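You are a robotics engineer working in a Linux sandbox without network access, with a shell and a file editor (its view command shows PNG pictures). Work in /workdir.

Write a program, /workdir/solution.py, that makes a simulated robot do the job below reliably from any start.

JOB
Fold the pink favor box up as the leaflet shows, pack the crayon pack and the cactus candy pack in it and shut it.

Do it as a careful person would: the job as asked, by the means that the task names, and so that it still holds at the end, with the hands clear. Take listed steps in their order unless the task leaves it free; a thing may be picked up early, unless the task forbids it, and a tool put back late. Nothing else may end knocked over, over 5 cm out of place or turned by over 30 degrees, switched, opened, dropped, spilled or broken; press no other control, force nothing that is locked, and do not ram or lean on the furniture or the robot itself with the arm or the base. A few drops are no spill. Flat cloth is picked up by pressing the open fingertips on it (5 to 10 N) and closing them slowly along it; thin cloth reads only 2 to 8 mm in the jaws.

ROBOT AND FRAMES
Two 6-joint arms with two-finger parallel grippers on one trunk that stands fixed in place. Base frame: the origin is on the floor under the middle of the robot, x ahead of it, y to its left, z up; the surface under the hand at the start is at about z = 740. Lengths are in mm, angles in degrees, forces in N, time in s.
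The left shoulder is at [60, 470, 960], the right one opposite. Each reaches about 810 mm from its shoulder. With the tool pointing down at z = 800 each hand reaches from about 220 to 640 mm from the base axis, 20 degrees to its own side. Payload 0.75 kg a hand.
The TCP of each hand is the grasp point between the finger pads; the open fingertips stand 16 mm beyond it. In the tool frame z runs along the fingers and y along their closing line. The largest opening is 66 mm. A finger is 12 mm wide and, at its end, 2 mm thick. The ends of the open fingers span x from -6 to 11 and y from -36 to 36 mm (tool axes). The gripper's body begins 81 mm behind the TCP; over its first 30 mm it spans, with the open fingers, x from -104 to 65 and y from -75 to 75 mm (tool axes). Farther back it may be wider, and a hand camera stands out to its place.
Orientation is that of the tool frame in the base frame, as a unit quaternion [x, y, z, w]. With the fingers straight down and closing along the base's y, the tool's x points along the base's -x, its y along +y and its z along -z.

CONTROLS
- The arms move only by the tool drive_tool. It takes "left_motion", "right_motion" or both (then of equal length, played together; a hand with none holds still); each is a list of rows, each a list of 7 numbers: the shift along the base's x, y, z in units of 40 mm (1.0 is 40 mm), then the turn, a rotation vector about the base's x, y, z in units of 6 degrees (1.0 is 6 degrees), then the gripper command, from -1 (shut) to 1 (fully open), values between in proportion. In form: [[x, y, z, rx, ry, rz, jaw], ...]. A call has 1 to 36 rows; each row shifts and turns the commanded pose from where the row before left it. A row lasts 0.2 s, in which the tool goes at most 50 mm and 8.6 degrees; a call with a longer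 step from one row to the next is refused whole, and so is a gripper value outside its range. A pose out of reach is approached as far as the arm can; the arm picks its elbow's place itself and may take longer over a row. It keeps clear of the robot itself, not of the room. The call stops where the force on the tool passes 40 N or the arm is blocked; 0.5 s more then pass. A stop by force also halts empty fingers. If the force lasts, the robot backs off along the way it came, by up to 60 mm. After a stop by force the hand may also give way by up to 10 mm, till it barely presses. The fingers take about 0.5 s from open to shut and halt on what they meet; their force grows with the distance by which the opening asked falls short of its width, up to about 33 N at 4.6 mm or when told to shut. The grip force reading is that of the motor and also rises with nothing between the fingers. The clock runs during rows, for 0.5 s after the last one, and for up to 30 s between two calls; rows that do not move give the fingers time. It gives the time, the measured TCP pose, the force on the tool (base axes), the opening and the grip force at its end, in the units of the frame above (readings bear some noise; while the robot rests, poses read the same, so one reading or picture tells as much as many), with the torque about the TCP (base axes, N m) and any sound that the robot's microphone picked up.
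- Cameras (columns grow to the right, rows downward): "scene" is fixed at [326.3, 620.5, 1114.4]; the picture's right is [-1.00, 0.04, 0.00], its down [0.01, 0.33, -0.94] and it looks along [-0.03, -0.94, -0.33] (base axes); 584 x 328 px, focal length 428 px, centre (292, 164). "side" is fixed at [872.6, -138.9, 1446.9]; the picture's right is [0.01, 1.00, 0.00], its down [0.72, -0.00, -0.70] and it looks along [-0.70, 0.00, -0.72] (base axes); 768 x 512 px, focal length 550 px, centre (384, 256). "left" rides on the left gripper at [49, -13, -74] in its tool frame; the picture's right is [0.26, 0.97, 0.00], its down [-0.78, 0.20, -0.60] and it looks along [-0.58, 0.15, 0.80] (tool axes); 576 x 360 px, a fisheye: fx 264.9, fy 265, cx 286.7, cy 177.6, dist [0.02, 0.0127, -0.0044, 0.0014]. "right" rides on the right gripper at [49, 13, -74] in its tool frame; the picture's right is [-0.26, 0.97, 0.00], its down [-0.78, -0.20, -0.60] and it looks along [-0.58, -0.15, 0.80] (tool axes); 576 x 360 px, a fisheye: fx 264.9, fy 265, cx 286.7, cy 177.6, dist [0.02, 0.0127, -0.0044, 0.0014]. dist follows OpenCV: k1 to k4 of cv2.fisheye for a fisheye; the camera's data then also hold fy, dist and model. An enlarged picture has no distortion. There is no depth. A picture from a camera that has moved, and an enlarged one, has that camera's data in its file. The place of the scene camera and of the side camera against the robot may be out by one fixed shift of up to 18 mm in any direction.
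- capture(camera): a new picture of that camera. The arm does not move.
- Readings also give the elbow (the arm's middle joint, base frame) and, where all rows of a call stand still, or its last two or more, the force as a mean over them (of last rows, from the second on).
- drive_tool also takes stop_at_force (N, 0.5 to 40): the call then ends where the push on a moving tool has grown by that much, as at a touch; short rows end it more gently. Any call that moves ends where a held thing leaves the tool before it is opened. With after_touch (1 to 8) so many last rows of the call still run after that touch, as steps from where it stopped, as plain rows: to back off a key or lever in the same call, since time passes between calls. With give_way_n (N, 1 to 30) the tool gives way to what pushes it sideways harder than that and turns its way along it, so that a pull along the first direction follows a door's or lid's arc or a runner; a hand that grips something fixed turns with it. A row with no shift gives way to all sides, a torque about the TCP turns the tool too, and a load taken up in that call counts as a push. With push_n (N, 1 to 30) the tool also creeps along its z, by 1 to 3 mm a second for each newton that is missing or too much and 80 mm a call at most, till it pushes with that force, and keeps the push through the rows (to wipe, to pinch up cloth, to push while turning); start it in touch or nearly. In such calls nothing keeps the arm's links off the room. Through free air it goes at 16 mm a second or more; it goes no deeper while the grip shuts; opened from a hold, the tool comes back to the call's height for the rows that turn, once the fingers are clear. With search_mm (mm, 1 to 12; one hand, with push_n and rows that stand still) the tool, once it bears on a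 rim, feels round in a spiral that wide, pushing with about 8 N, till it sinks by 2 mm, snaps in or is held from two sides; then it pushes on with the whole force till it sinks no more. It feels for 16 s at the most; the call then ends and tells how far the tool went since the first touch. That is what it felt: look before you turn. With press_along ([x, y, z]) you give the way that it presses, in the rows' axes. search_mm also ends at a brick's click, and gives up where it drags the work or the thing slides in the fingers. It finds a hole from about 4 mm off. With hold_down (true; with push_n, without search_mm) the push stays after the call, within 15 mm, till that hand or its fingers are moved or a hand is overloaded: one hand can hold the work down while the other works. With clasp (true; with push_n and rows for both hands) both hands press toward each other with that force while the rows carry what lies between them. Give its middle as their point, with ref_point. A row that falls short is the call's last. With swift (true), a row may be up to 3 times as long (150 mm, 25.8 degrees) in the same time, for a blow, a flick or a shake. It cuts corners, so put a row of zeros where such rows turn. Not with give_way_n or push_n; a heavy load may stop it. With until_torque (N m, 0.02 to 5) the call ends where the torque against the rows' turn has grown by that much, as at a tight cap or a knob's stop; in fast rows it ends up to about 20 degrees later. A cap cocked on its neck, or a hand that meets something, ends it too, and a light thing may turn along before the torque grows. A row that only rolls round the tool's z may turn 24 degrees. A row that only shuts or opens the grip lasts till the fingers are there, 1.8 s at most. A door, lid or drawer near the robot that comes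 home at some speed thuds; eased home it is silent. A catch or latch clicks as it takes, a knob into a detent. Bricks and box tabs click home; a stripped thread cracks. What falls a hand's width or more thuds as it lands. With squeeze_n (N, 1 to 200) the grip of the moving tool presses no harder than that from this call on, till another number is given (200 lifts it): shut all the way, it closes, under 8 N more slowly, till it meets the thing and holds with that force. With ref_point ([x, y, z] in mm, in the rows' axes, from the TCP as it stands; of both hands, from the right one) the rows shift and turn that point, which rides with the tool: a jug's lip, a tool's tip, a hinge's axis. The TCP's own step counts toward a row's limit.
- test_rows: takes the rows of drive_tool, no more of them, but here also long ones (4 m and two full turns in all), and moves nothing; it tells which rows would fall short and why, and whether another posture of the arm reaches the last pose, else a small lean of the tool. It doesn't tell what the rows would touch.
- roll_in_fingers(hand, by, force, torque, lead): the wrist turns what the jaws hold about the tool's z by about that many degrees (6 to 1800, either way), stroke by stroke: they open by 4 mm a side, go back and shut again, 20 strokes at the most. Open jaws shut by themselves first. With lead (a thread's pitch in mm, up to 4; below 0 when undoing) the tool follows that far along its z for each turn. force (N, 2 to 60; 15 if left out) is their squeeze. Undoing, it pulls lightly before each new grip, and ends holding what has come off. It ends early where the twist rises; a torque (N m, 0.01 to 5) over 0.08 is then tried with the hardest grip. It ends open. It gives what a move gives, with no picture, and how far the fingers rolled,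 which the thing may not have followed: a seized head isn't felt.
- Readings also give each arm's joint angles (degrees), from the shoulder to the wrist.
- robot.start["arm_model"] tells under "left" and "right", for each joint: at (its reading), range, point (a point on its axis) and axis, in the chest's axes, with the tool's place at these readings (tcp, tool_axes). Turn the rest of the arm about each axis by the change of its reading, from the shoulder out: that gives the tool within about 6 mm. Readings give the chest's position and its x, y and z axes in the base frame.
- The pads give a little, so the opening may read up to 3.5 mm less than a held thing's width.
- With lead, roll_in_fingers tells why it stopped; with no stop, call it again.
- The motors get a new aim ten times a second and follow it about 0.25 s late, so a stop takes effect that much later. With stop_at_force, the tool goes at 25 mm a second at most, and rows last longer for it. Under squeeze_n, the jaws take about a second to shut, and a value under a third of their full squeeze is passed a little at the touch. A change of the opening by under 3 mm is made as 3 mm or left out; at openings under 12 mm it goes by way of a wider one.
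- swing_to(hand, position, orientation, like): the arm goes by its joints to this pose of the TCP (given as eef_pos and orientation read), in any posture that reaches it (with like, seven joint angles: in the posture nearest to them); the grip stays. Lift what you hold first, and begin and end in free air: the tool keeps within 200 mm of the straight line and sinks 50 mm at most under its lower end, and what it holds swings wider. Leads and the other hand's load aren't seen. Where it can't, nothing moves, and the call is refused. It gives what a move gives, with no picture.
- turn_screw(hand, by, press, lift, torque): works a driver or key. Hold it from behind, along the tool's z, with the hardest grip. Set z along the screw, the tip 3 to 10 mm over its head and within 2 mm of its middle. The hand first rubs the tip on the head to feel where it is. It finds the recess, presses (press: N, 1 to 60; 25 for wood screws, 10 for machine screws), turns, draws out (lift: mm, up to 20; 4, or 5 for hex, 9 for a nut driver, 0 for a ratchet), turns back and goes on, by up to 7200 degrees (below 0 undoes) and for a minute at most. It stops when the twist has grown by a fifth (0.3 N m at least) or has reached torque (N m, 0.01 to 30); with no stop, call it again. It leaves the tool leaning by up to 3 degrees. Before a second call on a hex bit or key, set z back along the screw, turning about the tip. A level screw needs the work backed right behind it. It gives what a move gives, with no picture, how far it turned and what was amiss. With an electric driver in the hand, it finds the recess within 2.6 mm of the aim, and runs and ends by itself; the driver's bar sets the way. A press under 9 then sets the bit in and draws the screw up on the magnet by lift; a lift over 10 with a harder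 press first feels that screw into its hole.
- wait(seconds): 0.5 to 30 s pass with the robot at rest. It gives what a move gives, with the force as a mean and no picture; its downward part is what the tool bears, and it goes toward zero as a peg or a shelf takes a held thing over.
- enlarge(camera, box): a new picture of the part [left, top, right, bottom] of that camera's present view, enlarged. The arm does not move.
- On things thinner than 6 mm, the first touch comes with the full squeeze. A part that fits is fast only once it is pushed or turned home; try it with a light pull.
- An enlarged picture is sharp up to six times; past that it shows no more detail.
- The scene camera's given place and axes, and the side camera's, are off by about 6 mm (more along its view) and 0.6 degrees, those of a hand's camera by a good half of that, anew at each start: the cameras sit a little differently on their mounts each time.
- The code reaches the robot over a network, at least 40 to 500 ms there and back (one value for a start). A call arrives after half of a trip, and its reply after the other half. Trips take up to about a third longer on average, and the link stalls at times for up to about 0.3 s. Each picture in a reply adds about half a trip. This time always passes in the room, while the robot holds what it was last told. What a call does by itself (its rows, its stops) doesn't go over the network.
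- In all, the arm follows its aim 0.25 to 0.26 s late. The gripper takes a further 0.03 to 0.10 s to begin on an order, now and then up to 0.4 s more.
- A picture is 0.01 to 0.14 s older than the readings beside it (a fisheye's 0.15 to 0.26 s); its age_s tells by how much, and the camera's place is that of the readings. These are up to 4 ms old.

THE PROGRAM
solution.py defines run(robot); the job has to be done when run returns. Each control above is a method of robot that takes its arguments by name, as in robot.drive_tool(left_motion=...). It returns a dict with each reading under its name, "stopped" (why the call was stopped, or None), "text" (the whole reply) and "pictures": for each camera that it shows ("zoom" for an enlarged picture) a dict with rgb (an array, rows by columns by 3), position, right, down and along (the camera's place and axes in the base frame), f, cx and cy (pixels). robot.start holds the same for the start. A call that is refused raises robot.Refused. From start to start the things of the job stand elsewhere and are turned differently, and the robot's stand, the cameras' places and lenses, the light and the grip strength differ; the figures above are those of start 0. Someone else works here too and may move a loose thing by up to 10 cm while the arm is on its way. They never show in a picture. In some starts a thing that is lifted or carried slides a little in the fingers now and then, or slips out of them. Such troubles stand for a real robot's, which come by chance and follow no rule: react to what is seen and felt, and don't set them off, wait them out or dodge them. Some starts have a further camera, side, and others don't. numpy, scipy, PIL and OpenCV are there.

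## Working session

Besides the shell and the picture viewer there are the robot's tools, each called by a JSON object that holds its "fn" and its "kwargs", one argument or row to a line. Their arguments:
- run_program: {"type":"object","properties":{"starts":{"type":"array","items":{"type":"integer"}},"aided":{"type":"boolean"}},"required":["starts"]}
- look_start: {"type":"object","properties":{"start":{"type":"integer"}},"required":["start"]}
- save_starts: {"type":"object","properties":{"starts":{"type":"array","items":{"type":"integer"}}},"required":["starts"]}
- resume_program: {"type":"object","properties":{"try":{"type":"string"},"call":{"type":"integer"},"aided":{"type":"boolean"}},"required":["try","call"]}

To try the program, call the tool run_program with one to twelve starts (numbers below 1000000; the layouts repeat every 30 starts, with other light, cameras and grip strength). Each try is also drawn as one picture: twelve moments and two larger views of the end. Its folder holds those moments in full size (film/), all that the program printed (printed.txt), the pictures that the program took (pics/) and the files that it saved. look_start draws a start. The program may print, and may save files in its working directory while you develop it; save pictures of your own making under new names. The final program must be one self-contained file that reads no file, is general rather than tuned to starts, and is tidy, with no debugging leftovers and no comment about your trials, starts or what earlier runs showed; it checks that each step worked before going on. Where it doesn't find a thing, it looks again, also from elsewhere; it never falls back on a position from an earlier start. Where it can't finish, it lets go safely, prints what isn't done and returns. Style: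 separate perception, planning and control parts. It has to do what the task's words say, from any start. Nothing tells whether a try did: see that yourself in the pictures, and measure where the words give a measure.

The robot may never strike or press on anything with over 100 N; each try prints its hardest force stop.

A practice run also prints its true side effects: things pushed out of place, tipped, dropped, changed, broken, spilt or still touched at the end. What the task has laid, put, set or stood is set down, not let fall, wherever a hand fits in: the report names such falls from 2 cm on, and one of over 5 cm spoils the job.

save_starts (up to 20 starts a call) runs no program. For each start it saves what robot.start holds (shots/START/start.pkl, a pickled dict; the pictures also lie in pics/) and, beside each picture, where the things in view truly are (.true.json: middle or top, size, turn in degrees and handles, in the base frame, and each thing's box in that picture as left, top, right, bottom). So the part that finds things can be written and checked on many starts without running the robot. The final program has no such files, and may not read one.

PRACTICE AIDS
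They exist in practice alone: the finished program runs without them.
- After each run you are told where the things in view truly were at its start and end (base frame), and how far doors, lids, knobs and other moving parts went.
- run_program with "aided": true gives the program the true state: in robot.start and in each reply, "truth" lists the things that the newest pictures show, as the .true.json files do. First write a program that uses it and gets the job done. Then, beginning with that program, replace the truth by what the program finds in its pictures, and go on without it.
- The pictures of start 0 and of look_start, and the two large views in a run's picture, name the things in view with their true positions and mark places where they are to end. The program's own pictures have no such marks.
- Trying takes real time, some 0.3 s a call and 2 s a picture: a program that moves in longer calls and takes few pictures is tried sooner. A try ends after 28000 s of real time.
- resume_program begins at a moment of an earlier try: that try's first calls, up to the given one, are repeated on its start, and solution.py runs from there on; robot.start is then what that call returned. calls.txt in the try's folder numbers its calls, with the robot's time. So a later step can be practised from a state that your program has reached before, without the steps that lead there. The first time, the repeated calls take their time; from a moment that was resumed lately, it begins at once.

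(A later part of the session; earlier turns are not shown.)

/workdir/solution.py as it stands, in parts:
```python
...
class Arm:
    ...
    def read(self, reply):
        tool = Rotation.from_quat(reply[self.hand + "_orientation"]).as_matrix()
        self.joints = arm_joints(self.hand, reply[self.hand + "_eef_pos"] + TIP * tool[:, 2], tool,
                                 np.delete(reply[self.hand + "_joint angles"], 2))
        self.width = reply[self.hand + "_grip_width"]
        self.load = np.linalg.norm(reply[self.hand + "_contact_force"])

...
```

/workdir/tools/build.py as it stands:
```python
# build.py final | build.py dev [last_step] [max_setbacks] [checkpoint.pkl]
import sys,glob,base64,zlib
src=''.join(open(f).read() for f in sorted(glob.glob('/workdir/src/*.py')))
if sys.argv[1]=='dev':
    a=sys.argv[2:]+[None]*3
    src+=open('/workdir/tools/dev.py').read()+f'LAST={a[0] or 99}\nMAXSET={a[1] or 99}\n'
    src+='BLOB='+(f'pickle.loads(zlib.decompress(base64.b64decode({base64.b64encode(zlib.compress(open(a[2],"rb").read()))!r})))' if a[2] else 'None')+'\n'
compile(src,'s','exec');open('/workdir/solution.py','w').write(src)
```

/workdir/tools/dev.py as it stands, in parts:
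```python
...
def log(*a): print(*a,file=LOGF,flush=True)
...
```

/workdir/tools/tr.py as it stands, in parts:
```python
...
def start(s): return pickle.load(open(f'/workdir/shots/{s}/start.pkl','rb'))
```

```bash
cd /workdir && cat > tmp/strip.py <<'E'
import sys,cv2,numpy as np
run=sys.argv[1]; rows=[]
for n in map(int,sys.argv[2:]):
    ims=[cv2.imread(f'runs/{run}/pics/{n+i}_{c}.png') for i,c in enumerate(('left','right','zoom'))]
    ims=[cv2.resize(i,(480,300)) for i in ims]
    cv2.putText(ims[0],str(n),(5,25),0,0.9,(0,255,255),2)
    rows.append(np.hstack(ims))
cv2.imwrite('tmp/strip.png',np.vstack(rows))
E
python3 tmp/strip.py 090_start2415 266 270 282 295 318; grep -h -A14 "roll_side+2[0-9]" runs/086_start1219/log.txt | head -50
```

```text
#229 roll_side+26 l 2,99,51 e2,1,3 | lo=90 lt=92 li=9
#230 roll_side+27 l 0,76,14 e0,-3,4 | lfe=89 lbe=89 lo=89 lt=98 li=55
#231 roll_side+28 l 3,84,12 e3,-1,2 w8.5 | lt=69 li=111 box=394,4,-7
  !! {'heard': 'click, click'}
#232 roll_side+29 l 0,84,3 e0,-1,-1 w9.4 | lt=80 li=100
#233 roll_side+30 l -2,95,92 e-2,2,-5 | 
  LOOK236 800/0.97 d -2,2,0 -2,-1,0 box -6,-1,0 lo=91~1(90) lt=82~12(80) li=98~12(99) rbe=169~12(172) | 
#237 release_bac+10 r 14,190,115 e1,0,0 | box=400,10,-4
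  LOOK240 1398/0.98 d -1,-6,0 -13,6,0 box -7,-2,-1 B=89~1(90) lt=83~12(80) li=98~12(99) rbe=110~11(172) | 
#242 lock_side+7 l -11,80,61 e-1,1,-5 | 
#243 lock_side+8 l -11,78,56 e0,-1,-2 F5,-5,24 | lt=95 li=86
#244 lock_side+9 l -23,188,116 e2,-1,1 | rbe=104 box=399,12,-4
  LOOK247 1374/0.98 d 0,-3,0 0,2,0 box -6,-2,-1 rbe=108~6(104) | 
== 9 lock_side call 247 t=482 real=691
END t=482 real=691 
```

View /workdir/tmp/strip.png

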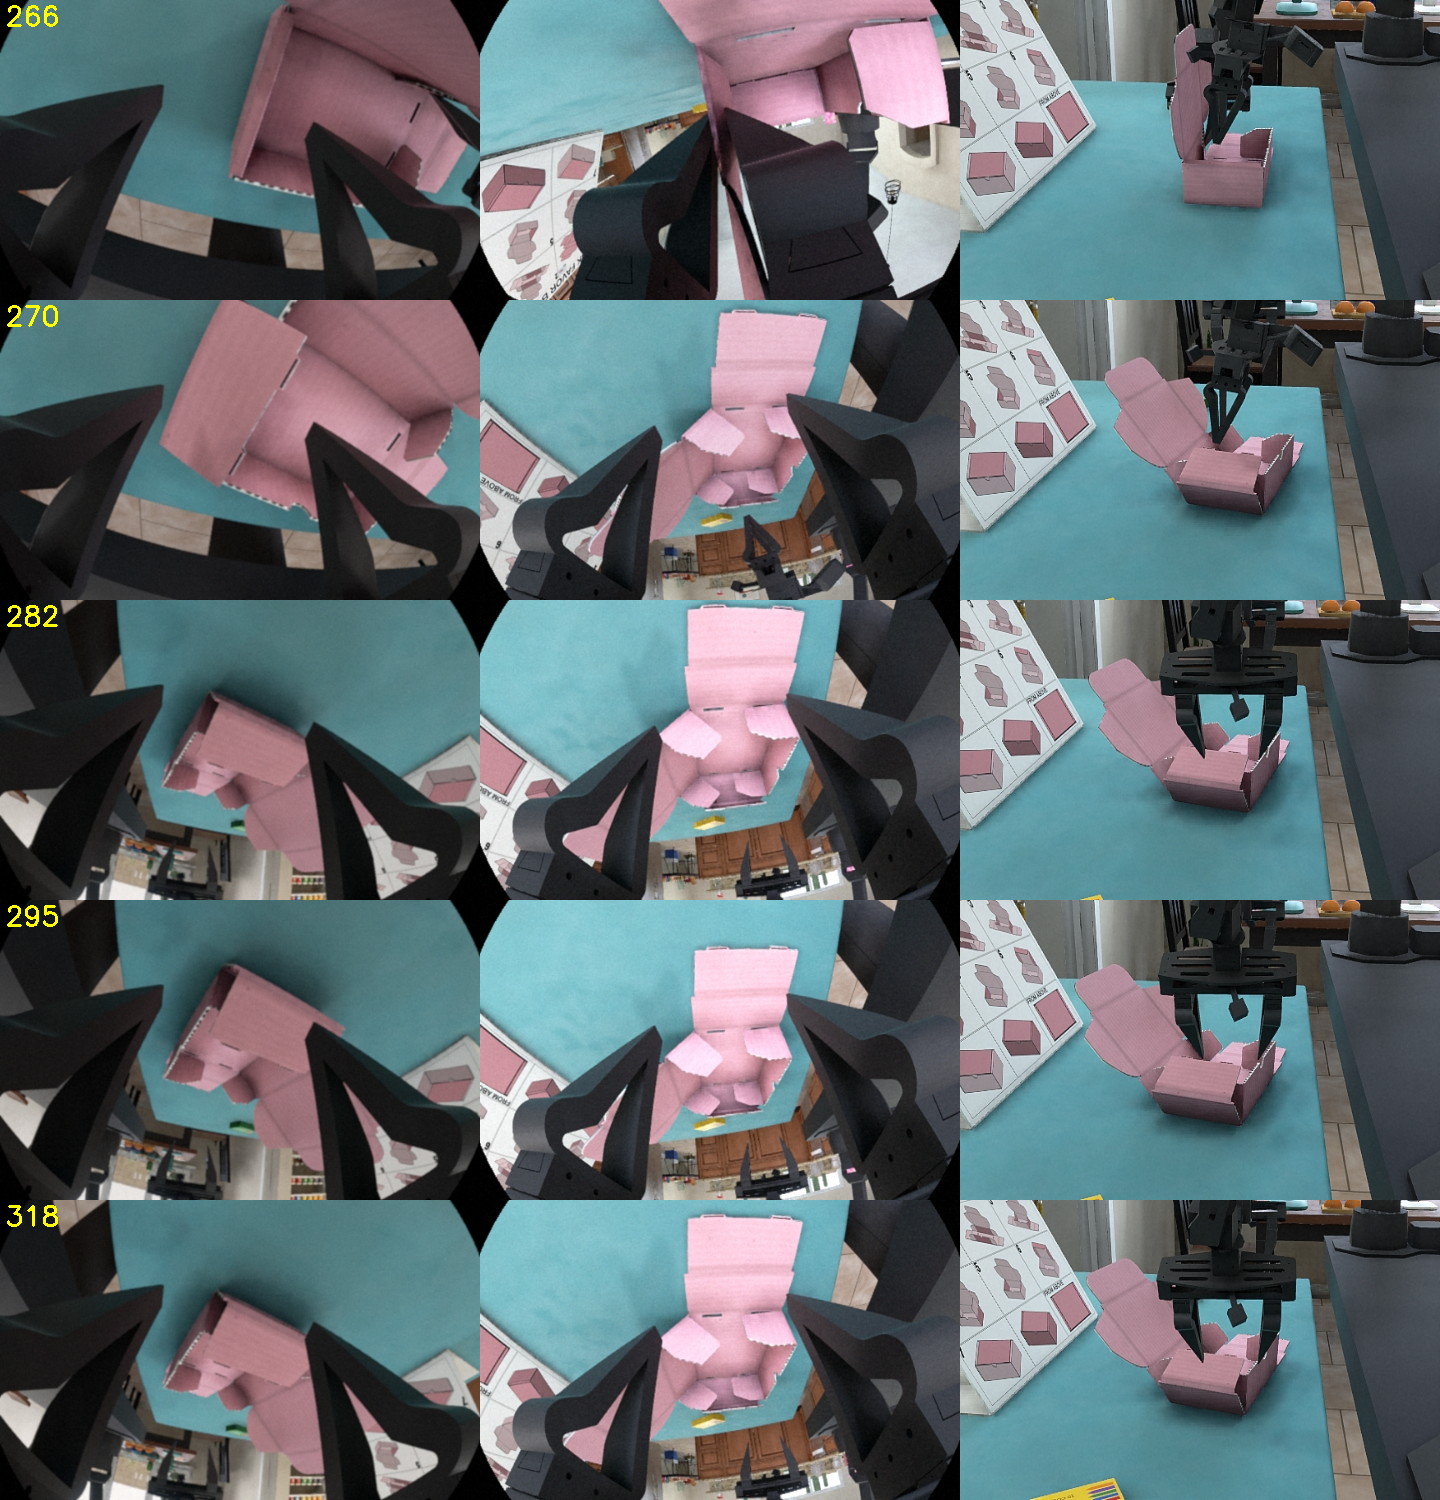

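```bash
cd /workdir; python3 tools/build.py dev 9 0; python3 tmp/strip.py 090_start2424 313 317 328 338
python3 - <<'E'
import glob,re
from collections import Counter
rows=[]
for f in sorted(glob.glob('runs/*/log.txt')):
    if f[5:8]<'063': continue
    L=open(f).read().split('\n')
    for i,l in enumerate(L):
        m=re.match(r'#\d+ roll_side\+\d+ ([lr]) (-?\d+),(-?\d+),(-?\d+) e(\S+) .*w([\d.]+)',l)
        if m and 'roll_side' in l:
            rows.append((f.split('/')[1],l, 'CLICK' if 'click' in L[i-1] else ''))
for r in rows[-90:]: print(*r)
E
```

```text
067_start37 #224 roll_side+27 l 0,85,14 e0,0,4 w8.5 | F=84 lo=90 lt=69 li=111 
067_start37 #225 roll_side+28 l -3,85,3 e-3,0,-1 w9.5 | F=88 lt=80 li=100 CLICK
067_start37 #268 roll_side+27 r 1,84,14 e1,-1,4 w8.5 | rfe=90 rbe=90 rt=69 ri=111 
067_start37 #269 roll_side+28 r -2,84,4 e-2,-1,0 w9.7 | rt=80 ri=101 CLICK
067_start38 #219 roll_side+27 l -1,82,14 e-1,-3,4 w8.7 | lt=69 li=111 
067_start38 #220 roll_side+28 l -5,83,2 e-5,-2,-2 w9.9 | lt=81 li=100 CLICK
067_start38 #266 roll_side+27 r 1,86,14 e1,1,4 w8.7 | ro=90 rt=70 ri=110 
067_start38 #267 roll_side+28 r -1,86,4 e-1,1,0 w9.9 | rt=80 ri=101 CLICK
067_start39 #202 roll_side+27 l 0,83,14 e0,-2,4 w8.6 | lt=70 li=110 
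067_start39 #203 roll_side+28 l -4,83,3 e-4,-2,-1 w9.8 | lt=80 li=100 CLICK
067_start39 #248 roll_side+27 r 2,85,14 e2,0,4 w8.6 | rfe=90 rbe=90 rt=69 ri=111 
067_start39 #249 roll_side+28 r 0,86,4 e0,1,0 w9.4 | rt=80 ri=101 CLICK
067_start42 #217 roll_side+27 l -1,83,15 e-1,-2,5 w8.5 | lt=70 li=110 
067_start42 #218 roll_side+28 l -3,83,4 e-3,-2,0 w9.8 | F=88 lt=81 li=99 CLICK
067_start42 #261 roll_side+27 r 1,84,13 e1,-1,3 w8.4 | rfe=90 rbe=90 rt=71 ri=109 
067_start42 #262 roll_side+28 r -2,84,4 e-2,-1,0 w9.6 | rt=80 ri=100 CLICK
067_start43 #220 roll_side+27 l 0,84,14 e0,-1,4 w8.4 | lo=90 lt=69 li=111 box=366,-8,-4 
067_start43 #221 roll_side+28 l -3,84,4 e-3,-1,0 w9.5 | lt=80 li=100 CLICK
067_start43 #264 roll_side+27 r 2,84,15 e2,-1,5 w8.6 | rfe=90 rbe=90 rt=70 ri=110 
067_start43 #265 roll_side+28 r -1,85,4 e-1,0,0 w9.5 | rt=80 ri=101 CLICK
067_start45 #229 roll_side+27 l -2,83,11 e-2,-2,1 w8.4 | lo=90 lt=79 li=102 
067_start45 #230 roll_side+28 l -3,85,3 e-3,0,-1 w9.7 | F=87 box=356,-6,1 CLICK
067_start45 #273 roll_side+27 r 1,83,14 e1,-2,4 w8.6 | rfe=90 rbe=90 rt=69 ri=111 box=366,7,6 
067_start45 #274 roll_side+28 r -2,83,5 e-2,-2,1 w9.7 | rt=80 ri=100 CLICK
067_start46 #209 roll_side+27 l 1,84,12 e1,-1,2 w8.5 | lo=90 lt=69 li=111 box=371,0,-1 
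067_start46 #210 roll_side+28 l -1,84,3 e-1,-1,-1 w9.4 | lt=80 li=101 CLICK
067_start46 #251 roll_side+27 r 1,83,13 e1,-2,3 w8.7 | rfe=90 rbe=90 rt=69 ri=111 
067_start46 #252 roll_side+28 r -2,83,4 e-2,-2,0 w9.5 | rt=80 ri=100 CLICK
068_start47 #217 roll_side+27 l -1,85,14 e-1,0,4 w8.7 | lo=90 lt=70 li=110 
068_start47 #218 roll_side+28 l -3,86,3 e-3,1,-1 w9.9 | lt=80 li=100 CLICK
068_start47 #261 roll_side+27 r 1,81,15 e1,-4,5 w8.4 | rfe=90 rbe=90 rt=73 ri=107 box=377,5,2 
068_start47 #262 roll_side+28 r -1,82,5 e-1,-3,1 w9.6 | F=89 rt=80 ri=100 CLICK
068_start48 #213 roll_side+27 l 1,81,14 e1,-4,4 w8.4 | lt=70 li=110 
068_start48 #214 roll_side+28 l -3,82,5 e-3,-3,1 w9.7 | lt=81 li=100 CLICK
068_start48 #258 roll_side+27 r 2,84,15 e2,-1,5 w8.5 | rfe=90 rbe=90 rt=70 ri=110 
068_start48 #259 roll_side+28 r -1,85,4 e-1,0,0 w9.6 | rt=81 ri=100 CLICK
068_start60 #203 roll_side+27 l -1,86,13 e-1,1,3 w8.6 | lo=90 lt=70 li=110 
068_start60 #204 roll_side+28 l -2,86,4 e-2,1,0 w9.6 | lt=80 li=100 CLICK
068_start60 #246 roll_side+27 r 2,83,14 e2,-2,4 w8.4 | rfe=90 rbe=90 rt=69 ri=111 
068_start60 #247 roll_side+28 r -1,84,4 e-1,-1,0 w9.6 | rt=80 ri=100 CLICK
068_start61 #225 roll_side+27 l 0,82,12 e0,-3,2 w8.4 | lt=71 li=109 
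068_start61 #226 roll_side+28 l -2,82,5 e-2,-3,1 w9.5 | lt=81 li=100 CLICK
068_start61 #267 roll_side+27 r 0,85,14 e0,0,4 w8.6 | rfe=90 rbe=90 rt=69 ri=111 
068_start61 #268 roll_side+28 r -1,86,4 e-1,1,0 w9.7 | rt=80 ri=101 CLICK
068_start62 #220 roll_side+27 l 0,85,14 e0,0,4 w8.6 | lo=90 lt=70 li=110 
068_start62 #221 roll_side+28 l -1,85,4 e-1,0,0 w9.6 | F=88 lt=80 li=100 CLICK
068_start62 #264 roll_side+27 r 0,83,14 e0,-2,4 w8.6 | rfe=90 rbe=90 rt=69 ri=111 
068_start62 #265 roll_side+28 r -2,83,3 e-2,-2,-1 w9.7 | rt=80 ri=100 CLICK
068_start63 #208 roll_side+27 l 0,82,14 e0,-3,4 w8.6 | lt=70 li=111 
068_start63 #209 roll_side+28 l -3,83,3 e-3,-2,-1 w9.7 | lt=81 li=100 CLICK
068_start63 #252 roll_side+27 r 2,84,15 e2,-1,5 w8.6 | rfe=90 rbe=90 rt=70 ri=110 box=382,20,3 
068_start63 #253 roll_side+28 r -1,85,3 e-1,0,-1 w9.5 | rt=81 ri=99 CLICK
068_start64 #206 roll_side+27 l 0,82,13 e0,-3,3 F12,-16,-7 w8.6 | lt=71 li=109 
068_start64 #207 roll_side+28 l -5,83,3 e-5,-2,-1 w9.7 | lt=81 li=99 CLICK
068_start64 #251 roll_side+27 r 2,83,15 e2,-2,5 w8.6 | rfe=90 rbe=90 rt=68 ri=112 box=391,11,2 
068_start64 #252 roll_side+28 r -1,84,5 e-1,-1,1 w9.9 | rt=80 ri=100 CLICK
068_start66 #203 roll_side+27 l -1,83,13 e-1,-2,3 w8.7 | lo=90 lt=74 li=106 
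068_start66 #204 roll_side+28 l -4,84,3 e-4,-1,-1 w9.6 | lt=81 li=100 CLICK
068_start66 #247 roll_side+27 r 2,85,13 e2,0,3 w8.4 | rfe=90 rbe=90 rt=69 ri=111 
068_start66 #248 roll_side+28 r 0,86,4 e0,1,0 w9.3 | rt=80 ri=100 CLICK
068_start67 #210 roll_side+27 l 0,86,14 e0,1,4 w8.6 | lo=90 lt=70 li=110 
068_start67 #211 roll_side+28 l -3,86,3 e-3,1,-1 w9.6 | lt=80 li=100 CLICK
068_start67 #253 roll_side+27 r 0,83,14 e0,-2,4 w8.6 | rfe=90 rbe=90 rt=70 ri=110 
068_start67 #254 roll_side+28 r -3,84,3 e-3,-1,-1 w9.6 | rt=80 ri=100 CLICK
068_start68 #214 roll_side+27 l 0,83,15 e0,-2,5 w8.2 | lfe=90 lt=69 li=111 
068_start68 #215 roll_side+28 l -3,83,4 e-3,-2,0 w9.6 | lbe=90 lt=80 li=100 CLICK
068_start68 #259 roll_side+27 r 2,83,16 e2,-2,6 w8.9 | rfe=90 rbe=90 rt=71 ri=109 box=388,11,2 
068_start68 #260 roll_side+28 r -1,83,4 e-1,-2,0 w9.9 | rt=80 ri=100 CLICK
068_start69 #200 roll_side+27 l 0,82,13 e0,-3,3 w8.4 | lfe=90 lbe=90 lt=69 li=111 
068_start69 #201 roll_side+28 l -2,82,5 e-2,-3,1 w9.9 | lt=80 li=101 CLICK
068_start69 #245 roll_side+27 r 1,85,15 e1,0,5 w8.4 | rfe=90 rbe=90 rt=69 ri=111 
068_start69 #246 roll_side+28 r 0,85,3 e0,0,-1 w9.9 | rt=80 ri=101 CLICK
076_start118 #230 roll_side+28 l 0,84,14 e0,-1,4 w8.6 | lo=90 lt=70 li=110 
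076_start118 #231 roll_side+29 l -2,84,4 e-2,-1,0 w9.9 | lt=81 li=100 CLICK
076_start118 #274 roll_side+28 r 1,84,14 e1,-1,4 w8.6 | rfe=90 rbe=90 rt=70 ri=110 
076_start118 #275 roll_side+29 r 0,84,5 e0,-1,1 w9.6 | rt=80 ri=101 CLICK
076_start28 #246 roll_side+28 l 2,83,13 e2,-2,3 w8.3 | lt=70 li=110 
076_start28 #247 roll_side+29 l 0,84,3 e0,-1,-1 w9.1 | lt=80 li=101 CLICK
076_start28 #289 roll_side+28 r 2,84,12 e2,-1,2 w8.6 | rfe=90 rbe=90 rt=72 ri=108 box=367,17,1 
076_start28 #290 roll_side+29 r -2,85,3 e-2,0,-1 w9.6 | rt=80 ri=101 CLICK
076_start58 #232 roll_side+28 l 1,84,13 e1,-1,3 w8.6 | lbe=90 lt=70 li=110 
076_start58 #233 roll_side+29 l 1,84,11 e1,-1,7 w8.6 | lt=80 li=101 CLICK
076_start58 #274 roll_side+28 r 1,84,13 e1,-1,3 w8.6 | rfe=90 rbe=90 rt=77 ri=103 
076_start58 #275 roll_side+29 r -2,84,3 e-2,-1,-1 w9.9 | F=89 rt=80 ri=100 CLICK
086_start1219 #231 roll_side+28 l 3,84,12 e3,-1,2 w8.5 | lt=69 li=111 box=394,4,-7 
086_start1219 #232 roll_side+29 l 0,84,3 e0,-1,-1 w9.4 | lt=80 li=100 CLICK
088_start1219 #281 roll_side+28 r 1,82,11 e1,-3,1 w8.5 | rfe=90 rbe=90 rt=76 ri=105 
088_start1219 #282 roll_side+29 r -1,82,3 e-1,-3,-1 w9.4 | rt=80 ri=100 CLICK
089_start1219 #288 roll_side+28 r 1,81,11 e1,-4,1 w8.3 | rfe=90 rbe=90 rt=79 ri=102 box=399,23,-4 
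089_start1219 #289 roll_side+29 r -2,82,3 e-2,-3,-1 w9.4 | rt=81 ri=100 CLICK
```

{"fn": "run_program", "kwargs": {
  "starts": [2415,2424],
  "aided": true
}}

```text
start 2415: the program ran to its end; ended at 557 s after 293 calls; force stops 0; side effects: none; picture: runs/091_start2415/film.png
truly, at the start (base frame, mm): pink favor box middle [387.0, 31.0, 741.0], turned -64.0 degrees; crayon pack middle [362.0, 348.0, 749.0], turned 52.0 degrees; pink favor box inside top [391.0, 33.0, 743.0], turned -64.0 degrees; cactus candy pack middle [468.0, -226.0, 750.0], turned 151.0 degrees; pink favor box left inner wall middle [311.0, 191.0, 741.0], turned to 0.0 degrees (shut 90.0, open 0.0); pink favor box left wall top middle [324.0, 163.0, 741.0], turned to 0.0 degrees (shut 90.0, open 0.0); pink favor box left outer wall middle [337.0, 135.0, 741.0], turned to -0.0 degrees (shut 90.0, open 0.0); pink favor box left back ear middle [414.0, 165.0, 741.0], turned to 0.0 degrees (shut 90.0, open 0.0); pink favor box right front ear middle [360.0, -104.0, 741.0], turned to -0.0 degrees (shut 90.0, open 0.0); pink favor box left front ear middle [265.0, 94.0, 741.0], turned to -0.0 degrees (shut 90.0, open 0.0); pink favor box left lid wing middle [496.0, 191.0, 741.0], turned to 0.0 degrees (shut 90.0, open 0.0); pink favor box right outer wall middle [437.0, -74.0, 741.0], turned to -0.0 degrees (shut 90.0, open 0.0); pink favor box front wall middle [312.0, -5.0, 741.0], turned to 0.0 degrees (shut 90.0, open 0.0); pink favor box right wall top middle [451.0, -102.0, 741.0], turned to 0.0 degrees (shut 90.0, open 0.0); pink favor box right inner wall middle [464.0, -129.0, 741.0], turned to 0.0 degrees (shut 90.0, open 0.0); pink favor box back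 wall middle [463.0, 67.0, 741.0], turned to -0.0 degrees (shut 90.0, open 0.0)
truly, at the end (base frame, mm): pink favor box middle [370.0, 12.0, 741.0], turned -88.0 degrees; crayon pack middle [485.0, 400.0, 749.0], turned 31.0 degrees; pink favor box inside top [374.0, 12.0, 743.0], turned -88.0 degrees; cactus candy pack middle [506.0, -375.0, 750.0], turned 152.0 degrees; pink favor box right lid wing middle [432.0, -83.0, 853.0], turned to 0.4 degrees (shut 90.0, open 0.0); pink favor box left lid wing middle [426.0, 111.0, 853.0], turned to 0.1 degrees (shut 90.0, open 0.0); pink favor box right wall top middle [373.0, -73.0, 797.0], turned to 89.8 degrees (shut 90.0, open 0.0); pink favor box left wall top middle [367.0, 97.0, 796.0], turned to 92.5 degrees (shut 90.0, open 0.0); pink favor box right outer wall middle [373.0, -76.0, 769.0], turned to 89.5 degrees (shut 90.0, open 0.0); pink favor box right front ear middle [341.0, -74.0, 768.0], turned to 89.5 degrees (shut 90.0, open 0.0); pink favor box right inner wall middle [373.0, -69.0, 770.0], turned to 89.5 degrees (shut 90.0, open 0.0); pink favor box left outer wall middle [367.0, 101.0, 769.0], turned to 89.5 degrees (shut 90.0, open 0.0); pink favor box right back ear middle [405.0, -72.0, 768.0], turned to 89.5 degrees (shut 90.0, open 0.0); pink favor box left front ear middle [335.0, 96.0, 768.0], turned to 89.5 degrees (shut 90.0, open 0.0); pink favor box left inner wall middle [367.0, 94.0, 769.0], turned to 86.8 degrees (shut 90.0, open 0.0); pink favor box left back ear middle [399.0, 98.0, 768.0], turned to 89.5 degrees (shut 90.0, open 0.0)
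truly, parts that move: pink favor box left inner wall turns from 90 (shut) to 0 (open) degrees: 0 at the start, 0 to 109.5 on the way, 86.8 at the end; pink favor box left wall top turns from 90 (shut) to 0 (open) degrees: 0 at the start, 0 to 98.2 on the way, 92.5 at the end; pink favor box left outer wall turns from 90 (shut) to 0 (open) degrees: -0 at the start, -0 to 90.5 on the way, 89.5 at the end; pink favor box left back ear turns from 90 (shut) to 0 (open) degrees: 0 at the start, 0 to 172 on the way, 89.5 at the end; pink favor box right front ear turns from 90 (shut) to 0 (open) degrees: -0 at the start, -38.2 to 172 on the way, 89.5 at the end; pink favor box left front ear turns from 90 (shut) to 0 (open) degrees: -0 at the start, -38.2 to 172 on the way, 89.5 at the end; pink favor box left lid wing turns from 90 (shut) to 0 (open) degrees: 0 at the start, 0 to 0.2 on the way, 0.1 at the end; pink favor box right outer wall turns from 90 (shut) to 0 (open) degrees: -0 at the start, -0 to 90.8 on the way, 89.5 at the end

start 2424: the program ran to its end; ended at 597 s after 281 calls; force stops 0; side effects: none; picture: runs/091_start2424/film.png
truly, at the start (base frame, mm): pink favor box middle [339.0, -63.0, 741.0], turned -66.0 degrees; crayon pack middle [383.0, 140.0, 749.0], turned 19.0 degrees; pink favor box inside top [343.0, -61.0, 743.0], turned -66.0 degrees; cactus candy pack middle [452.0, -317.0, 750.0], turned 180.0 degrees; pink favor box right inner wall middle [411.0, -225.0, 741.0], turned to 0.0 degrees (shut 90.0, open 0.0); pink favor box right wall top middle [399.0, -197.0, 741.0], turned to 0.0 degrees (shut 90.0, open 0.0); pink favor box left outer wall middle [293.0, 43.0, 741.0], turned to -0.0 degrees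 (shut 90.0, open 0.0); pink favor box left wall top middle [280.0, 71.0, 741.0], turned to 0.0 degrees (shut 90.0, open 0.0); pink favor box right outer wall middle [386.0, -169.0, 741.0], turned to -0.0 degrees (shut 90.0, open 0.0); pink favor box left inner wall middle [268.0, 99.0, 741.0], turned to 0.0 degrees (shut 90.0, open 0.0); pink favor box left back ear middle [371.0, 71.0, 741.0], turned to 0.0 degrees (shut 90.0, open 0.0); pink favor box left front ear middle [219.0, 4.0, 741.0], turned to -0.0 degrees (shut 90.0, open 0.0); pink favor box right back ear middle [459.0, -130.0, 741.0], turned to 0.0 degrees (shut 90.0, open 0.0); pink favor box right front ear middle [308.0, -197.0, 741.0], turned to -0.0 degrees (shut 90.0, open 0.0); favor box leaflet middle [721.0, -155.0, 873.0], turned -95.0 degrees; pink favor box back wall middle [416.0, -29.0, 741.0], turned to -0.0 degrees (shut 90.0, open 0.0)
truly, at the end (base frame, mm): pink favor box middle [384.0, 2.0, 741.0], turned -89.0 degrees; crayon pack middle [503.0, 381.0, 749.0], turned 30.0 degrees; pink favor box inside top [388.0, 2.0, 743.0], turned -89.0 degrees; cactus candy pack middle [498.0, -391.0, 750.0], turned 149.0 degrees; pink favor box left lid wing middle [441.0, 100.0, 853.0], turned to 0.1 degrees (shut 90.0, open 0.0); pink favor box right lid wing middle [445.0, -94.0, 853.0], turned to 2.8 degrees (shut 90.0, open 0.0); pink favor box right wall top middle [386.0, -83.0, 796.0], turned to 93.6 degrees (shut 90.0, open 0.0); pink favor box left wall top middle [382.0, 87.0, 796.0], turned to 92.7 degrees (shut 90.0, open 0.0); pink favor box right outer wall middle [386.0, -87.0, 769.0], turned to 89.5 degrees (shut 90.0, open 0.0); pink favor box right front ear middle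 [354.0, -84.0, 768.0], turned to 89.5 degrees (shut 90.0, open 0.0); pink favor box left outer wall middle [382.0, 91.0, 769.0], turned to 89.5 degrees (shut 90.0, open 0.0); pink favor box right inner wall middle [386.0, -79.0, 769.0], turned to 85.6 degrees (shut 90.0, open 0.0); pink favor box left front ear middle [350.0, 86.0, 768.0], turned to 89.5 degrees (shut 90.0, open 0.0); pink favor box left inner wall middle [383.0, 83.0, 769.0], turned to 86.5 degrees (shut 90.0, open 0.0); pink favor box right back ear middle [418.0, -82.0, 768.0], turned to 89.5 degrees (shut 90.0, open 0.0); pink favor box left back ear middle [414.0, 88.0, 768.0], turned to 89.5 degrees (shut 90.0, open 0.0)
truly, parts that move: pink favor box right inner wall turns from 90 (shut) to 0 (open) degrees: 0 at the start, 0 to 110.5 on the way, 85.6 at the end; pink favor box right wall top turns from 90 (shut) to 0 (open) degrees: 0 at the start, 0 to 98.6 on the way, 93.6 at the end; pink favor box left outer wall turns from 90 (shut) to 0 (open) degrees: -0 at the start, -0 to 90.5 on the way, 89.5 at the end; pink favor box left wall top turns from 90 (shut) to 0 (open) degrees: 0 at the start, 0 to 98 on the way, 92.7 at the end; pink favor box right outer wall turns from 90 (shut) to 0 (open) degrees: -0 at the start, -0 to 90.8 on the way, 89.5 at the end; pink favor box left inner wall turns from 90 (shut) to 0 (open) degrees: 0 at the start, 0 to 112.3 on the way, 86.5 at the end; pink favor box left back ear turns from 90 (shut) to 0 (open) degrees: 0 at the start, 0 to 172 on the way, 89.5 at the end; pink favor box left front ear turns from 90 (shut) to 0 (open) degrees: -0 at the start, -21.6 to 172 on the way, 89.5 at the end
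```

```bash
cd /workdir; grep -h -B3 -A14 "roll_side+28" runs/091_start24*/log.txt | cut -c1-150
cat > solution.py <<'E'
import numpy as np
def show(x,tag):
    print(tag,{k:v for k,v in x.items() if any(s in k for s in('eef','orient','contact','width','finger_force','heard','stopped'))})
    for t in x.get('truth') or []:
        if 'pink' in t['name'] and 'wing' not in t['name']: print('  ',t['name'][14:],t.get('centre'),t.get('now'),t.get('yaw'),t.get('tilt'))
def run(robot):
    show(robot.start,'start'); print(robot.start['text'][:300])
    for c in('left','right'): robot.capture(camera=c)
E
```

```text
#231 roll_side+17 l 0,211,50 e-1,0,-1 | 
#232 roll_side+26 l 2,99,53 e1,1,4 | lo=90 lt=93 li=9
#233 roll_side+27 l 0,77,14 e0,-2,5 | lfe=89 lo=89 lt=98 li=58
#234 roll_side+28 l -1,83,14 e-1,-2,4 w8.5 | lt=71 li=110 box=363,1,-2
  !! {'heard': 'click, click'}
#235 roll_side+29 l -4,84,4 e-4,-1,0 w9.4 | lt=81 li=99
#236 roll_side+30 l -1,94,95 e-1,1,-2 | 
  LOOK239 816/0.98 d 1,1,0 1,-1,0 box 6,-6,-1 lo=90~1(90) lt=82~12(81) li=98~12(98) rbe=166~3(172) | 
#240 release_bac+10 r 0,190,115 e-1,0,0 | box=370,8,2
  LOOK243 1469/0.99 d -1,-7,0 -16,6,1 box 6,-8,-2 B=89~0(89) lt=83~12(81) li=98~12(98) rbe=107~8(172) | 
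#245 press_rim+3 l -15,77,61 e-5,-1,-4 | 
#246 press_rim+4 l -14,76,57 e-4,-2,-2 F2,0,25 | lt=95 li=86
#247 press_rim+6 l -13,191,114 e-2,1,-1 | rbe=104 box=370,10,2
  LOOK250 1516/0.99 d 1,-3,0 0,2,0 box 6,-7,-2 | 
== 9 lock_side call 250 t=469 real=735
#251 grip_left_w+2 l -11,87,85 e-1,2,0 | 
  LOOK254 1441/0.98 d 0,0,0 0,0,0 box 6,-7,-2 | 
#256 grip_left_w+2 l -10,84,85 e0,-1,0 | 
--
#275 roll_side+17 r -1,213,50 e-2,3,-1 | ro=44
#276 roll_side+26 r 2,98,54 e1,0,6 | rfe=101 ro=91 rt=92 ri=9
#277 roll_side+27 r 0,75,15 e0,-4,5 | rfe=93 rbe=93 rt=99 ri=55
#278 roll_side+28 r 2,84,14 e2,-1,4 w8.6 | rfe=90 rbe=90 rt=68 ri=112 box=372,15,3
  !! {'heard': 'click, click'}
#279 roll_side+29 r 0,84,4 e0,-1,0 w9.8 | rt=80 ri=100
#280 roll_side+30 r -3,95,95 e-2,2,-2 | 
  LOOK283 800/0.99 d 0,0,0 -1,1,0 box 6,-7,-1 rbe=127~11(90) ro=90~1(90) rt=87~9(80) ri=100~9(99) | 
#284 release_lef+2 l -11,191,115 e-2,1,0 | lt=92
  LOOK287 1210/0.99 d 0,0,0 0,0,0 box 6,-6,-1 rbe=127~11(90) rt=89~9(80) | 
#288 press_rim+3 r -10,77,66 e0,-1,0 | 
#289 press_rim+4 r -11,78,57 e-1,0,-1 | B=89 rt=90 ri=90
#290 press_rim+6 r -14,191,114 e-2,1,-1 | box=370,12,2
  LOOK293 1295/1.00 d 1,3,0 2,-3,0 box 6,-7,-2 | 
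== 10 pack call 293 t=556 real=902
END t=556 real=902 
--
#218 roll_side+17 l 2,211,52 e1,0,1 | 
#219 roll_side+26 l 2,99,52 e2,1,3 | lo=90 lt=92 li=9
#220 roll_side+27 l 0,76,15 e0,-2,5 | lfe=89 lo=89 lt=98 li=55
#221 roll_side+28 l -1,84,14 e-1,-1,4 w8.6 | lo=90 lt=68 li=112
  !! {'heard': 'click, click'}
#222 roll_side+29 l -3,84,4 e-3,-1,0 w9.7 | F=88 lt=80 li=100
#223 roll_side+30 l -3,94,95 e-2,1,-2 | 
  LOOK226 1042/0.98 d 0,1,0 -1,-1,0 box 0,4,0 lo=90~1(90) lt=82~12(80) li=98~12(99) rbe=170~7(172) | 
#227 release_bac+10 r -1,191,113 e-1,1,-2 | box=384,0,0
  LOOK230 1607/0.98 d 1,-5,0 -19,5,0 box 0,4,1 B=88~0(88) lt=83~12(80) li=98~12(99) rbe=106~4(172) | 
#232 press_rim+3 l -16,76,62 e-6,-1,-4 | 
#233 press_rim+4 l -15,75,55 e-5,-3,-4 F4,-3,20 | lt=95 li=85
#234 press_rim+4 l -16,75,54 e-6,-3,0 F6,-7,25 | 
#235 press_rim+6 l -10,190,115 e-2,-1,0 | rbe=104 box=383,2,0
  LOOK238 1650/0.98 d 0,-2,0 0,2,0 box 1,4,1 | 
== 9 lock_side call 238 t=501 real=787
#239 grip_left_w+2 l -11,86,86 e-1,1,1 | 
  LOOK242 1589/0.98 d 1,0,0 0,0,0 box 1,4,1 | 
--
#263 roll_side+17 r 4,208,54 e3,-2,3 | 
#264 roll_side+26 r 1,99,53 e1,1,4 | rfe=99 ro=91 rt=91 ri=9
#265 roll_side+27 r 0,77,14 e0,-1,4 | rfe=92 rbe=93 rt=99 ri=57
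#266 roll_side+28 r 1,84,14 e1,-1,4 w8.4 | rfe=90 rbe=90 rt=70 ri=110
  !! {'heard': 'click, click'}
#267 roll_side+29 r 0,84,5 e0,-1,1 w9.7 | rt=80 ri=100
#268 roll_side+30 r -1,95,95 e0,2,-2 | 
  LOOK271 911/0.99 d 0,0,0 0,1,0 box 0,4,1 rbe=130~12(90) ro=90~1(90) rt=83~12(80) ri=98~12(100) rw=2~5(3) | 
#272 release_lef+2 l -8,191,114 e-3,1,-1 | lt=93
  LOOK275 1389/0.99 d 0,0,0 0,0,0 box 0,4,1 rbe=130~12(90) rt=88~9(80) ri=99~9(100) | 
#276 press_rim+3 r -11,77,68 e-1,0,2 | 
#277 press_rim+4 r -10,78,56 e0,1,-2 F2,0,21 | F=89 B=89 rt=95 ri=86
#278 press_rim+6 r -17,191,114 e-1,1,-1 | box=384,2,1
  LOOK281 1487/0.99 d 1,2,0 0,-3,0 box 0,4,1 | 
== 10 pack call 281 t=595 real=961
END t=595 real=961 
```

{"fn": "resume_program", "kwargs": {
  "try": "090_start2415",
  "call": 222,
  "aided": true
}}

```text
start 2415: the program ran to its end; ended at 433 s after 2 calls; force stops 0; side effects: favor box back is still touched; favor box right back ear is still touched; favor box left side is still touched; favor box left inner is still touched; picture: runs/092_start2415/film.png
truly, at the start (base frame, mm): pink favor box middle [387.0, 31.0, 741.0], turned -64.0 degrees; crayon pack middle [362.0, 348.0, 749.0], turned 52.0 degrees; pink favor box inside top [391.0, 33.0, 743.0], turned -64.0 degrees; cactus candy pack middle [468.0, -226.0, 750.0], turned 151.0 degrees; pink favor box left inner wall middle [311.0, 191.0, 741.0], turned to 0.0 degrees (shut 90.0, open 0.0); pink favor box left wall top middle [324.0, 163.0, 741.0], turned to 0.0 degrees (shut 90.0, open 0.0); pink favor box left outer wall middle [337.0, 135.0, 741.0], turned to -0.0 degrees (shut 90.0, open 0.0); pink favor box left back ear middle [414.0, 165.0, 741.0], turned to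 0.0 degrees (shut 90.0, open 0.0); pink favor box right front ear middle [360.0, -104.0, 741.0], turned to -0.0 degrees (shut 90.0, open 0.0); pink favor box left front ear middle [265.0, 94.0, 741.0], turned to -0.0 degrees (shut 90.0, open 0.0); pink favor box left lid wing middle [496.0, 191.0, 741.0], turned to 0.0 degrees (shut 90.0, open 0.0); pink favor box right outer wall middle [437.0, -74.0, 741.0], turned to -0.0 degrees (shut 90.0, open 0.0); pink favor box front wall middle [312.0, -5.0, 741.0], turned to 0.0 degrees (shut 90.0, open 0.0); pink favor box right wall top middle [451.0, -102.0, 741.0], turned to 0.0 degrees (shut 90.0, open 0.0); pink favor box right inner wall middle [464.0, -129.0, 741.0], turned to 0.0 degrees (shut 90.0, open 0.0); pink favor box back wall middle [463.0, 67.0, 741.0], turned to -0.0 degrees (shut 90.0, open 0.0)
truly, at the end (base frame, mm): pink favor box middle [370.0, 7.0, 741.0], turned -92.0 degrees; crayon pack middle [486.0, 400.0, 749.0], turned 31.0 degrees; pink favor box inside top [374.0, 6.0, 743.0], turned -92.0 degrees; cactus candy pack middle [505.0, -374.0, 750.0], turned 153.0 degrees; pink favor box left inner wall middle [372.0, 88.0, 772.0], turned to 108.9 degrees (shut 90.0, open 0.0); pink favor box left outer wall middle [373.0, 95.0, 769.0], turned to 90.3 degrees (shut 90.0, open 0.0); pink favor box right back ear middle [423.0, -55.0, 768.0], turned to 172.0 degrees (shut 90.0, open 0.0); pink favor box left wall top middle [373.0, 91.0, 798.0], turned to 71.2 degrees (shut 90.0, open 0.0); pink favor box left front ear middle [340.0, 92.0, 769.0], turned to 89.8 degrees (shut 90.0, open 0.0); pink favor box left back ear middle [406.0, 91.0, 769.0], turned to 89.8 degrees (shut 90.0, open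 0.0); pink favor box right lid wing middle [425.0, -91.0, 853.0], turned to 16.7 degrees (shut 90.0, open 0.0); pink favor box back wall middle [428.0, 5.0, 769.0], turned to 87.0 degrees (shut 90.0, open 0.0); pink favor box right outer wall middle [367.0, -109.0, 742.0], turned to 1.0 degrees (shut 90.0, open 0.0); pink favor box right front ear middle [335.0, -76.0, 769.0], turned to 92.7 degrees (shut 90.0, open 0.0); pink favor box right wall top middle [366.0, -140.0, 743.0], turned to 0.1 degrees (shut 90.0, open 0.0); pink favor box lid middle [434.0, 5.0, 851.0], turned to -1.3 degrees (shut 90.0, open 0.0)
truly, parts that move: pink favor box left inner wall turns from 90 (shut) to 0 (open) degrees: 0 at the start, 0 to 110.7 on the way, 108.9 at the end; pink favor box left wall top turns from 90 (shut) to 0 (open) degrees: 0 at the start, 0 to 98.1 on the way, 71.2 at the end; pink favor box left outer wall turns from 90 (shut) to 0 (open) degrees: -0 at the start, -0 to 90.5 on the way, 90.3 at the end; pink favor box left back ear turns from 90 (shut) to 0 (open) degrees: 0 at the start, 0 to 172 on the way, 89.8 at the end; pink favor box right front ear turns from 90 (shut) to 0 (open) degrees: -0 at the start, -33.5 to 172 on the way, 92.7 at the end; pink favor box left front ear turns from 90 (shut) to 0 (open) degrees: -0 at the start, -33.5 to 172 on the way, 89.8 at the end; pink favor box left lid wing turns from 90 (shut) to 0 (open) degrees: 0 at the start, 0 to 0.2 on the way, 0.2 at the end; pink favor box right outer wall turns from 90 (shut) to 0 (open) degrees: -0 at the start, -0 to 5.9 on the way, 1 at the end
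start {'stopped': None, 'left_eef_pos': [381.5, 110.8, 770.4], 'left_orientation': [0.996, 0.018, 0.056, -0.063], 'left_contact_force': [-1.9, 2.2, 20.4], 'left_grip_width': 8.5, 'left_finger_force': 21.4, 'right_eef_pos': [411.3, -65.2, 772.5], 'right_orientation': [0.65, -0.567, -0.349, -0.367], 'right_contact_force': [-1.0, -1.9, 17.4], 'right_grip_width': 5.1, 'right_finger_force': 32.8}
    [370.0, 7.0, 741.0] None -92.0 0
    inside None None -92.0 None
    left inner wall [372.0, 88.0, 772.0] 109.5 None None
    left outer wall [373.0, 95.0, 769.0] 90.3 None None
    right back ear [423.0, -55.0, 768.0] 172.0 None None
    left wall top [373.0, 91.0, 798.0] 70.6 None None
    left front ear [340.0, 92.0, 769.0] 89.8 None None
    left back ear [406.0, 90.0, 769.0] 89.8 None None
    back wall [428.0, 5.0, 769.0] 87.0 None None
    right outer wall [367.0, -109.0, 742.0] 1.0 None None
    right front ear [335.0, -76.0, 769.0] 92.7 None None
    right wall top [366.0, -140.0, 743.0] 0.1 None None
    lid [434.0, 5.0, 851.0] -1.3 None None
time_s: 431.9
left_eef_pos: [381.5, 110.8, 770.4]
left_orientation: [0.996, 0.018, 0.056, -0.063]
left_contact_force: [-1.9, 2.2, 20.4]
left_torque: [-0.34, -0.46, -0.2]
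left_grip_width: 8.5
left_finger_force: 21.4
left_joint angles: [52.0, 41.9, 0.0, 84.1, -11.3, 56.5, -119.4]
left_elbow: [210.0, 2
```

{"fn": "resume_program", "kwargs": {
  "try": "090_start2424",
  "call": 267,
  "aided": true
}}

```text
start 2424: the program ran to its end; ended at 574 s after 2 calls; force stops 0; side effects: favor box right side is still touched; favor box right inner is still touched; favor box left side is still touched; favor box left inner is still touched; picture: runs/093_start2424/film.png
truly, at the start (base frame, mm): pink favor box middle [339.0, -63.0, 741.0], turned -66.0 degrees; crayon pack middle [383.0, 140.0, 749.0], turned 19.0 degrees; pink favor box inside top [343.0, -61.0, 743.0], turned -66.0 degrees; cactus candy pack middle [452.0, -317.0, 750.0], turned 180.0 degrees; pink favor box right inner wall middle [411.0, -225.0, 741.0], turned to 0.0 degrees (shut 90.0, open 0.0); pink favor box right wall top middle [399.0, -197.0, 741.0], turned to 0.0 degrees (shut 90.0, open 0.0); pink favor box left outer wall middle [293.0, 43.0, 741.0], turned to -0.0 degrees (shut 90.0, open 0.0); pink favor box left wall top middle [280.0, 71.0, 741.0], turned to 0.0 degrees (shut 90.0, open 0.0); pink favor box right outer wall middle [386.0, -169.0, 741.0], turned to -0.0 degrees (shut 90.0, open 0.0); pink favor box left inner wall middle [268.0, 99.0, 741.0], turned to 0.0 degrees (shut 90.0, open 0.0); pink favor box left back ear middle [371.0, 71.0, 741.0], turned to 0.0 degrees (shut 90.0, open 0.0); pink favor box left front ear middle [219.0, 4.0, 741.0], turned to -0.0 degrees (shut 90.0, open 0.0); pink favor box right back ear middle [459.0, -130.0, 741.0], turned to 0.0 degrees (shut 90.0, open 0.0); pink favor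 box right front ear middle [308.0, -197.0, 741.0], turned to -0.0 degrees (shut 90.0, open 0.0); favor box leaflet middle [721.0, -155.0, 873.0], turned -95.0 degrees; pink favor box back wall middle [416.0, -29.0, 741.0], turned to -0.0 degrees (shut 90.0, open 0.0)
truly, at the end (base frame, mm): pink favor box middle [384.0, 8.0, 741.0], turned -88.0 degrees; crayon pack middle [506.0, 382.0, 749.0], turned 30.0 degrees; pink favor box inside top [388.0, 8.0, 743.0], turned -88.0 degrees; cactus candy pack middle [497.0, -390.0, 750.0], turned 149.0 degrees; pink favor box right inner wall middle [386.0, -74.0, 771.0], turned to 107.1 degrees (shut 90.0, open 0.0); pink favor box right outer wall middle [386.0, -80.0, 769.0], turned to 90.4 degrees (shut 90.0, open 0.0); pink favor box left wall top middle [381.0, 92.0, 796.0], turned to 93.9 degrees (shut 90.0, open 0.0); pink favor box right wall top middle [386.0, -77.0, 798.0], turned to 73.1 degrees (shut 90.0, open 0.0); pink favor box right front ear middle [354.0, -78.0, 768.0], turned to 89.8 degrees (shut 90.0, open 0.0); pink favor box right back ear middle [419.0, -76.0, 768.0], turned to 89.8 degrees (shut 90.0, open 0.0); pink favor box left outer wall middle [381.0, 96.0, 769.0], turned to 90.4 degrees (shut 90.0, open 0.0); pink favor box left inner wall middle [381.0, 89.0, 769.0], turned to 86.6 degrees (shut 90.0, open 0.0); pink favor box left front ear middle [349.0, 92.0, 768.0], turned to 90.0 degrees (shut 90.0, open 0.0); pink favor box left back ear middle [414.0, 94.0, 768.0], turned to 90.0 degrees (shut 90.0, open 0.0); pink favor box left lid wing middle [442.0, 107.0, 853.0], turned to 0.1 degrees (shut 90.0, open 0.0); pink favor box front wall middle [326.0, 6.0, 769.0], turned to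 88.1 degrees (shut 90.0, open 0.0)
truly, parts that move: pink favor box right inner wall turns from 90 (shut) to 0 (open) degrees: 0 at the start, 0 to 111.1 on the way, 107.1 at the end; pink favor box right wall top turns from 90 (shut) to 0 (open) degrees: 0 at the start, 0 to 98.6 on the way, 73.1 at the end; pink favor box left outer wall turns from 90 (shut) to 0 (open) degrees: -0 at the start, -0 to 90.6 on the way, 90.4 at the end; pink favor box left wall top turns from 90 (shut) to 0 (open) degrees: 0 at the start, 0 to 98 on the way, 93.9 at the end; pink favor box right outer wall turns from 90 (shut) to 0 (open) degrees: -0 at the start, -0 to 90.7 on the way, 90.4 at the end; pink favor box left inner wall turns from 90 (shut) to 0 (open) degrees: 0 at the start, 0 to 103.3 on the way, 86.6 at the end; pink favor box left back ear turns from 90 (shut) to 0 (open) degrees: 0 at the start, 0 to 172 on the way, 90 at the end; pink favor box left front ear turns from 90 (shut) to 0 (open) degrees: -0 at the start, -17.1 to 172 on the way, 90 at the end
start {'stopped': None, 'left_eef_pos': [363.2, 90.9, 799.4], 'left_orientation': [0.997, 0.05, 0.058, 0.0], 'left_contact_force': [-0.4, 3.0, 13.9], 'left_grip_width': 8.8, 'left_finger_force': 32.4, 'right_eef_pos': [387.3, -84.7, 768.5], 'right_orientation': [0.998, -0.009, 0.052, 0.022], 'right_contact_force': [2.6, 4.7, 24.8], 'right_grip_width': 8.6, 'right_finger_force': 23.4}
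    [384.0, 8.0, 741.0] None -88.0 0
    inside None None -88.0 None
    right inner wall [386.0, -74.0, 772.0] 108.8 None None
    right outer wall [386.0, -80.0, 769.0] 90.4 None None
    left wall top [381.0, 92.0, 796.0] 93.9 None None
    right wall top [386.0, -77.0, 798.0] 71.3 None None
    right front ear [354.0, -78.0, 769.0] 89.8 None None
    right back ear [419.0, -76.0, 768.0] 89.8 None None
    left outer wall [381.0, 96.0, 769.0] 90.4 None None
    left inner wall [381.0, 89.0, 769.0] 86.6 None None
    left front ear [349.0, 92.0, 769.0] 90.0 None None
    left back ear [414.0, 94.0, 768.0] 90.0 None None
    front wall [326.0, 6.0, 769.0] 88.1 None None
time_s: 572.5
left_eef_pos: [363.2, 90.9, 799.4]
left_orientation: [0.997, 0.05, 0.058, 0.0]
left_contact_force: [-0.4, 3.0, 13.9]
left_torque: [0.02, 0.05, 0.01]
left_grip_width: 8.8
left_finger_force: 32.4
left_joint angles: [53.7, 36.1, 0.0, 88.3, -7.1, 52.1, -116.4]
left_elbow: [192.8, 288.9, 11
```

```bash
cd /workdir
cat > solution.py <<'E'
import numpy as np
def run(robot):
    h='left' if robot.start['left_finger_force']<30 else 'right'
    def show(x,tag):
        T={t['name'][15:]:t.get('now') for t in x.get('truth') or []}
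        print(tag,x['time_s'],x[h+'_eef_pos'][2],x[h+'_contact_force'][2],'w',x[h+'_grip_width'],'f',x[h+'_finger_force'],x.get('heard'),x['stopped'],T.get(h+' wall top'))
    show(robot.start,'start')
    for i in range(2): show(robot.wait(seconds=1),'wait')
    for i in range(4): show(robot.drive_tool(**{h+'_motion':[[0,0,0,0,0,0,-1]]*3},squeeze_n=6),'rows')
E
```

```text
(no output)
```

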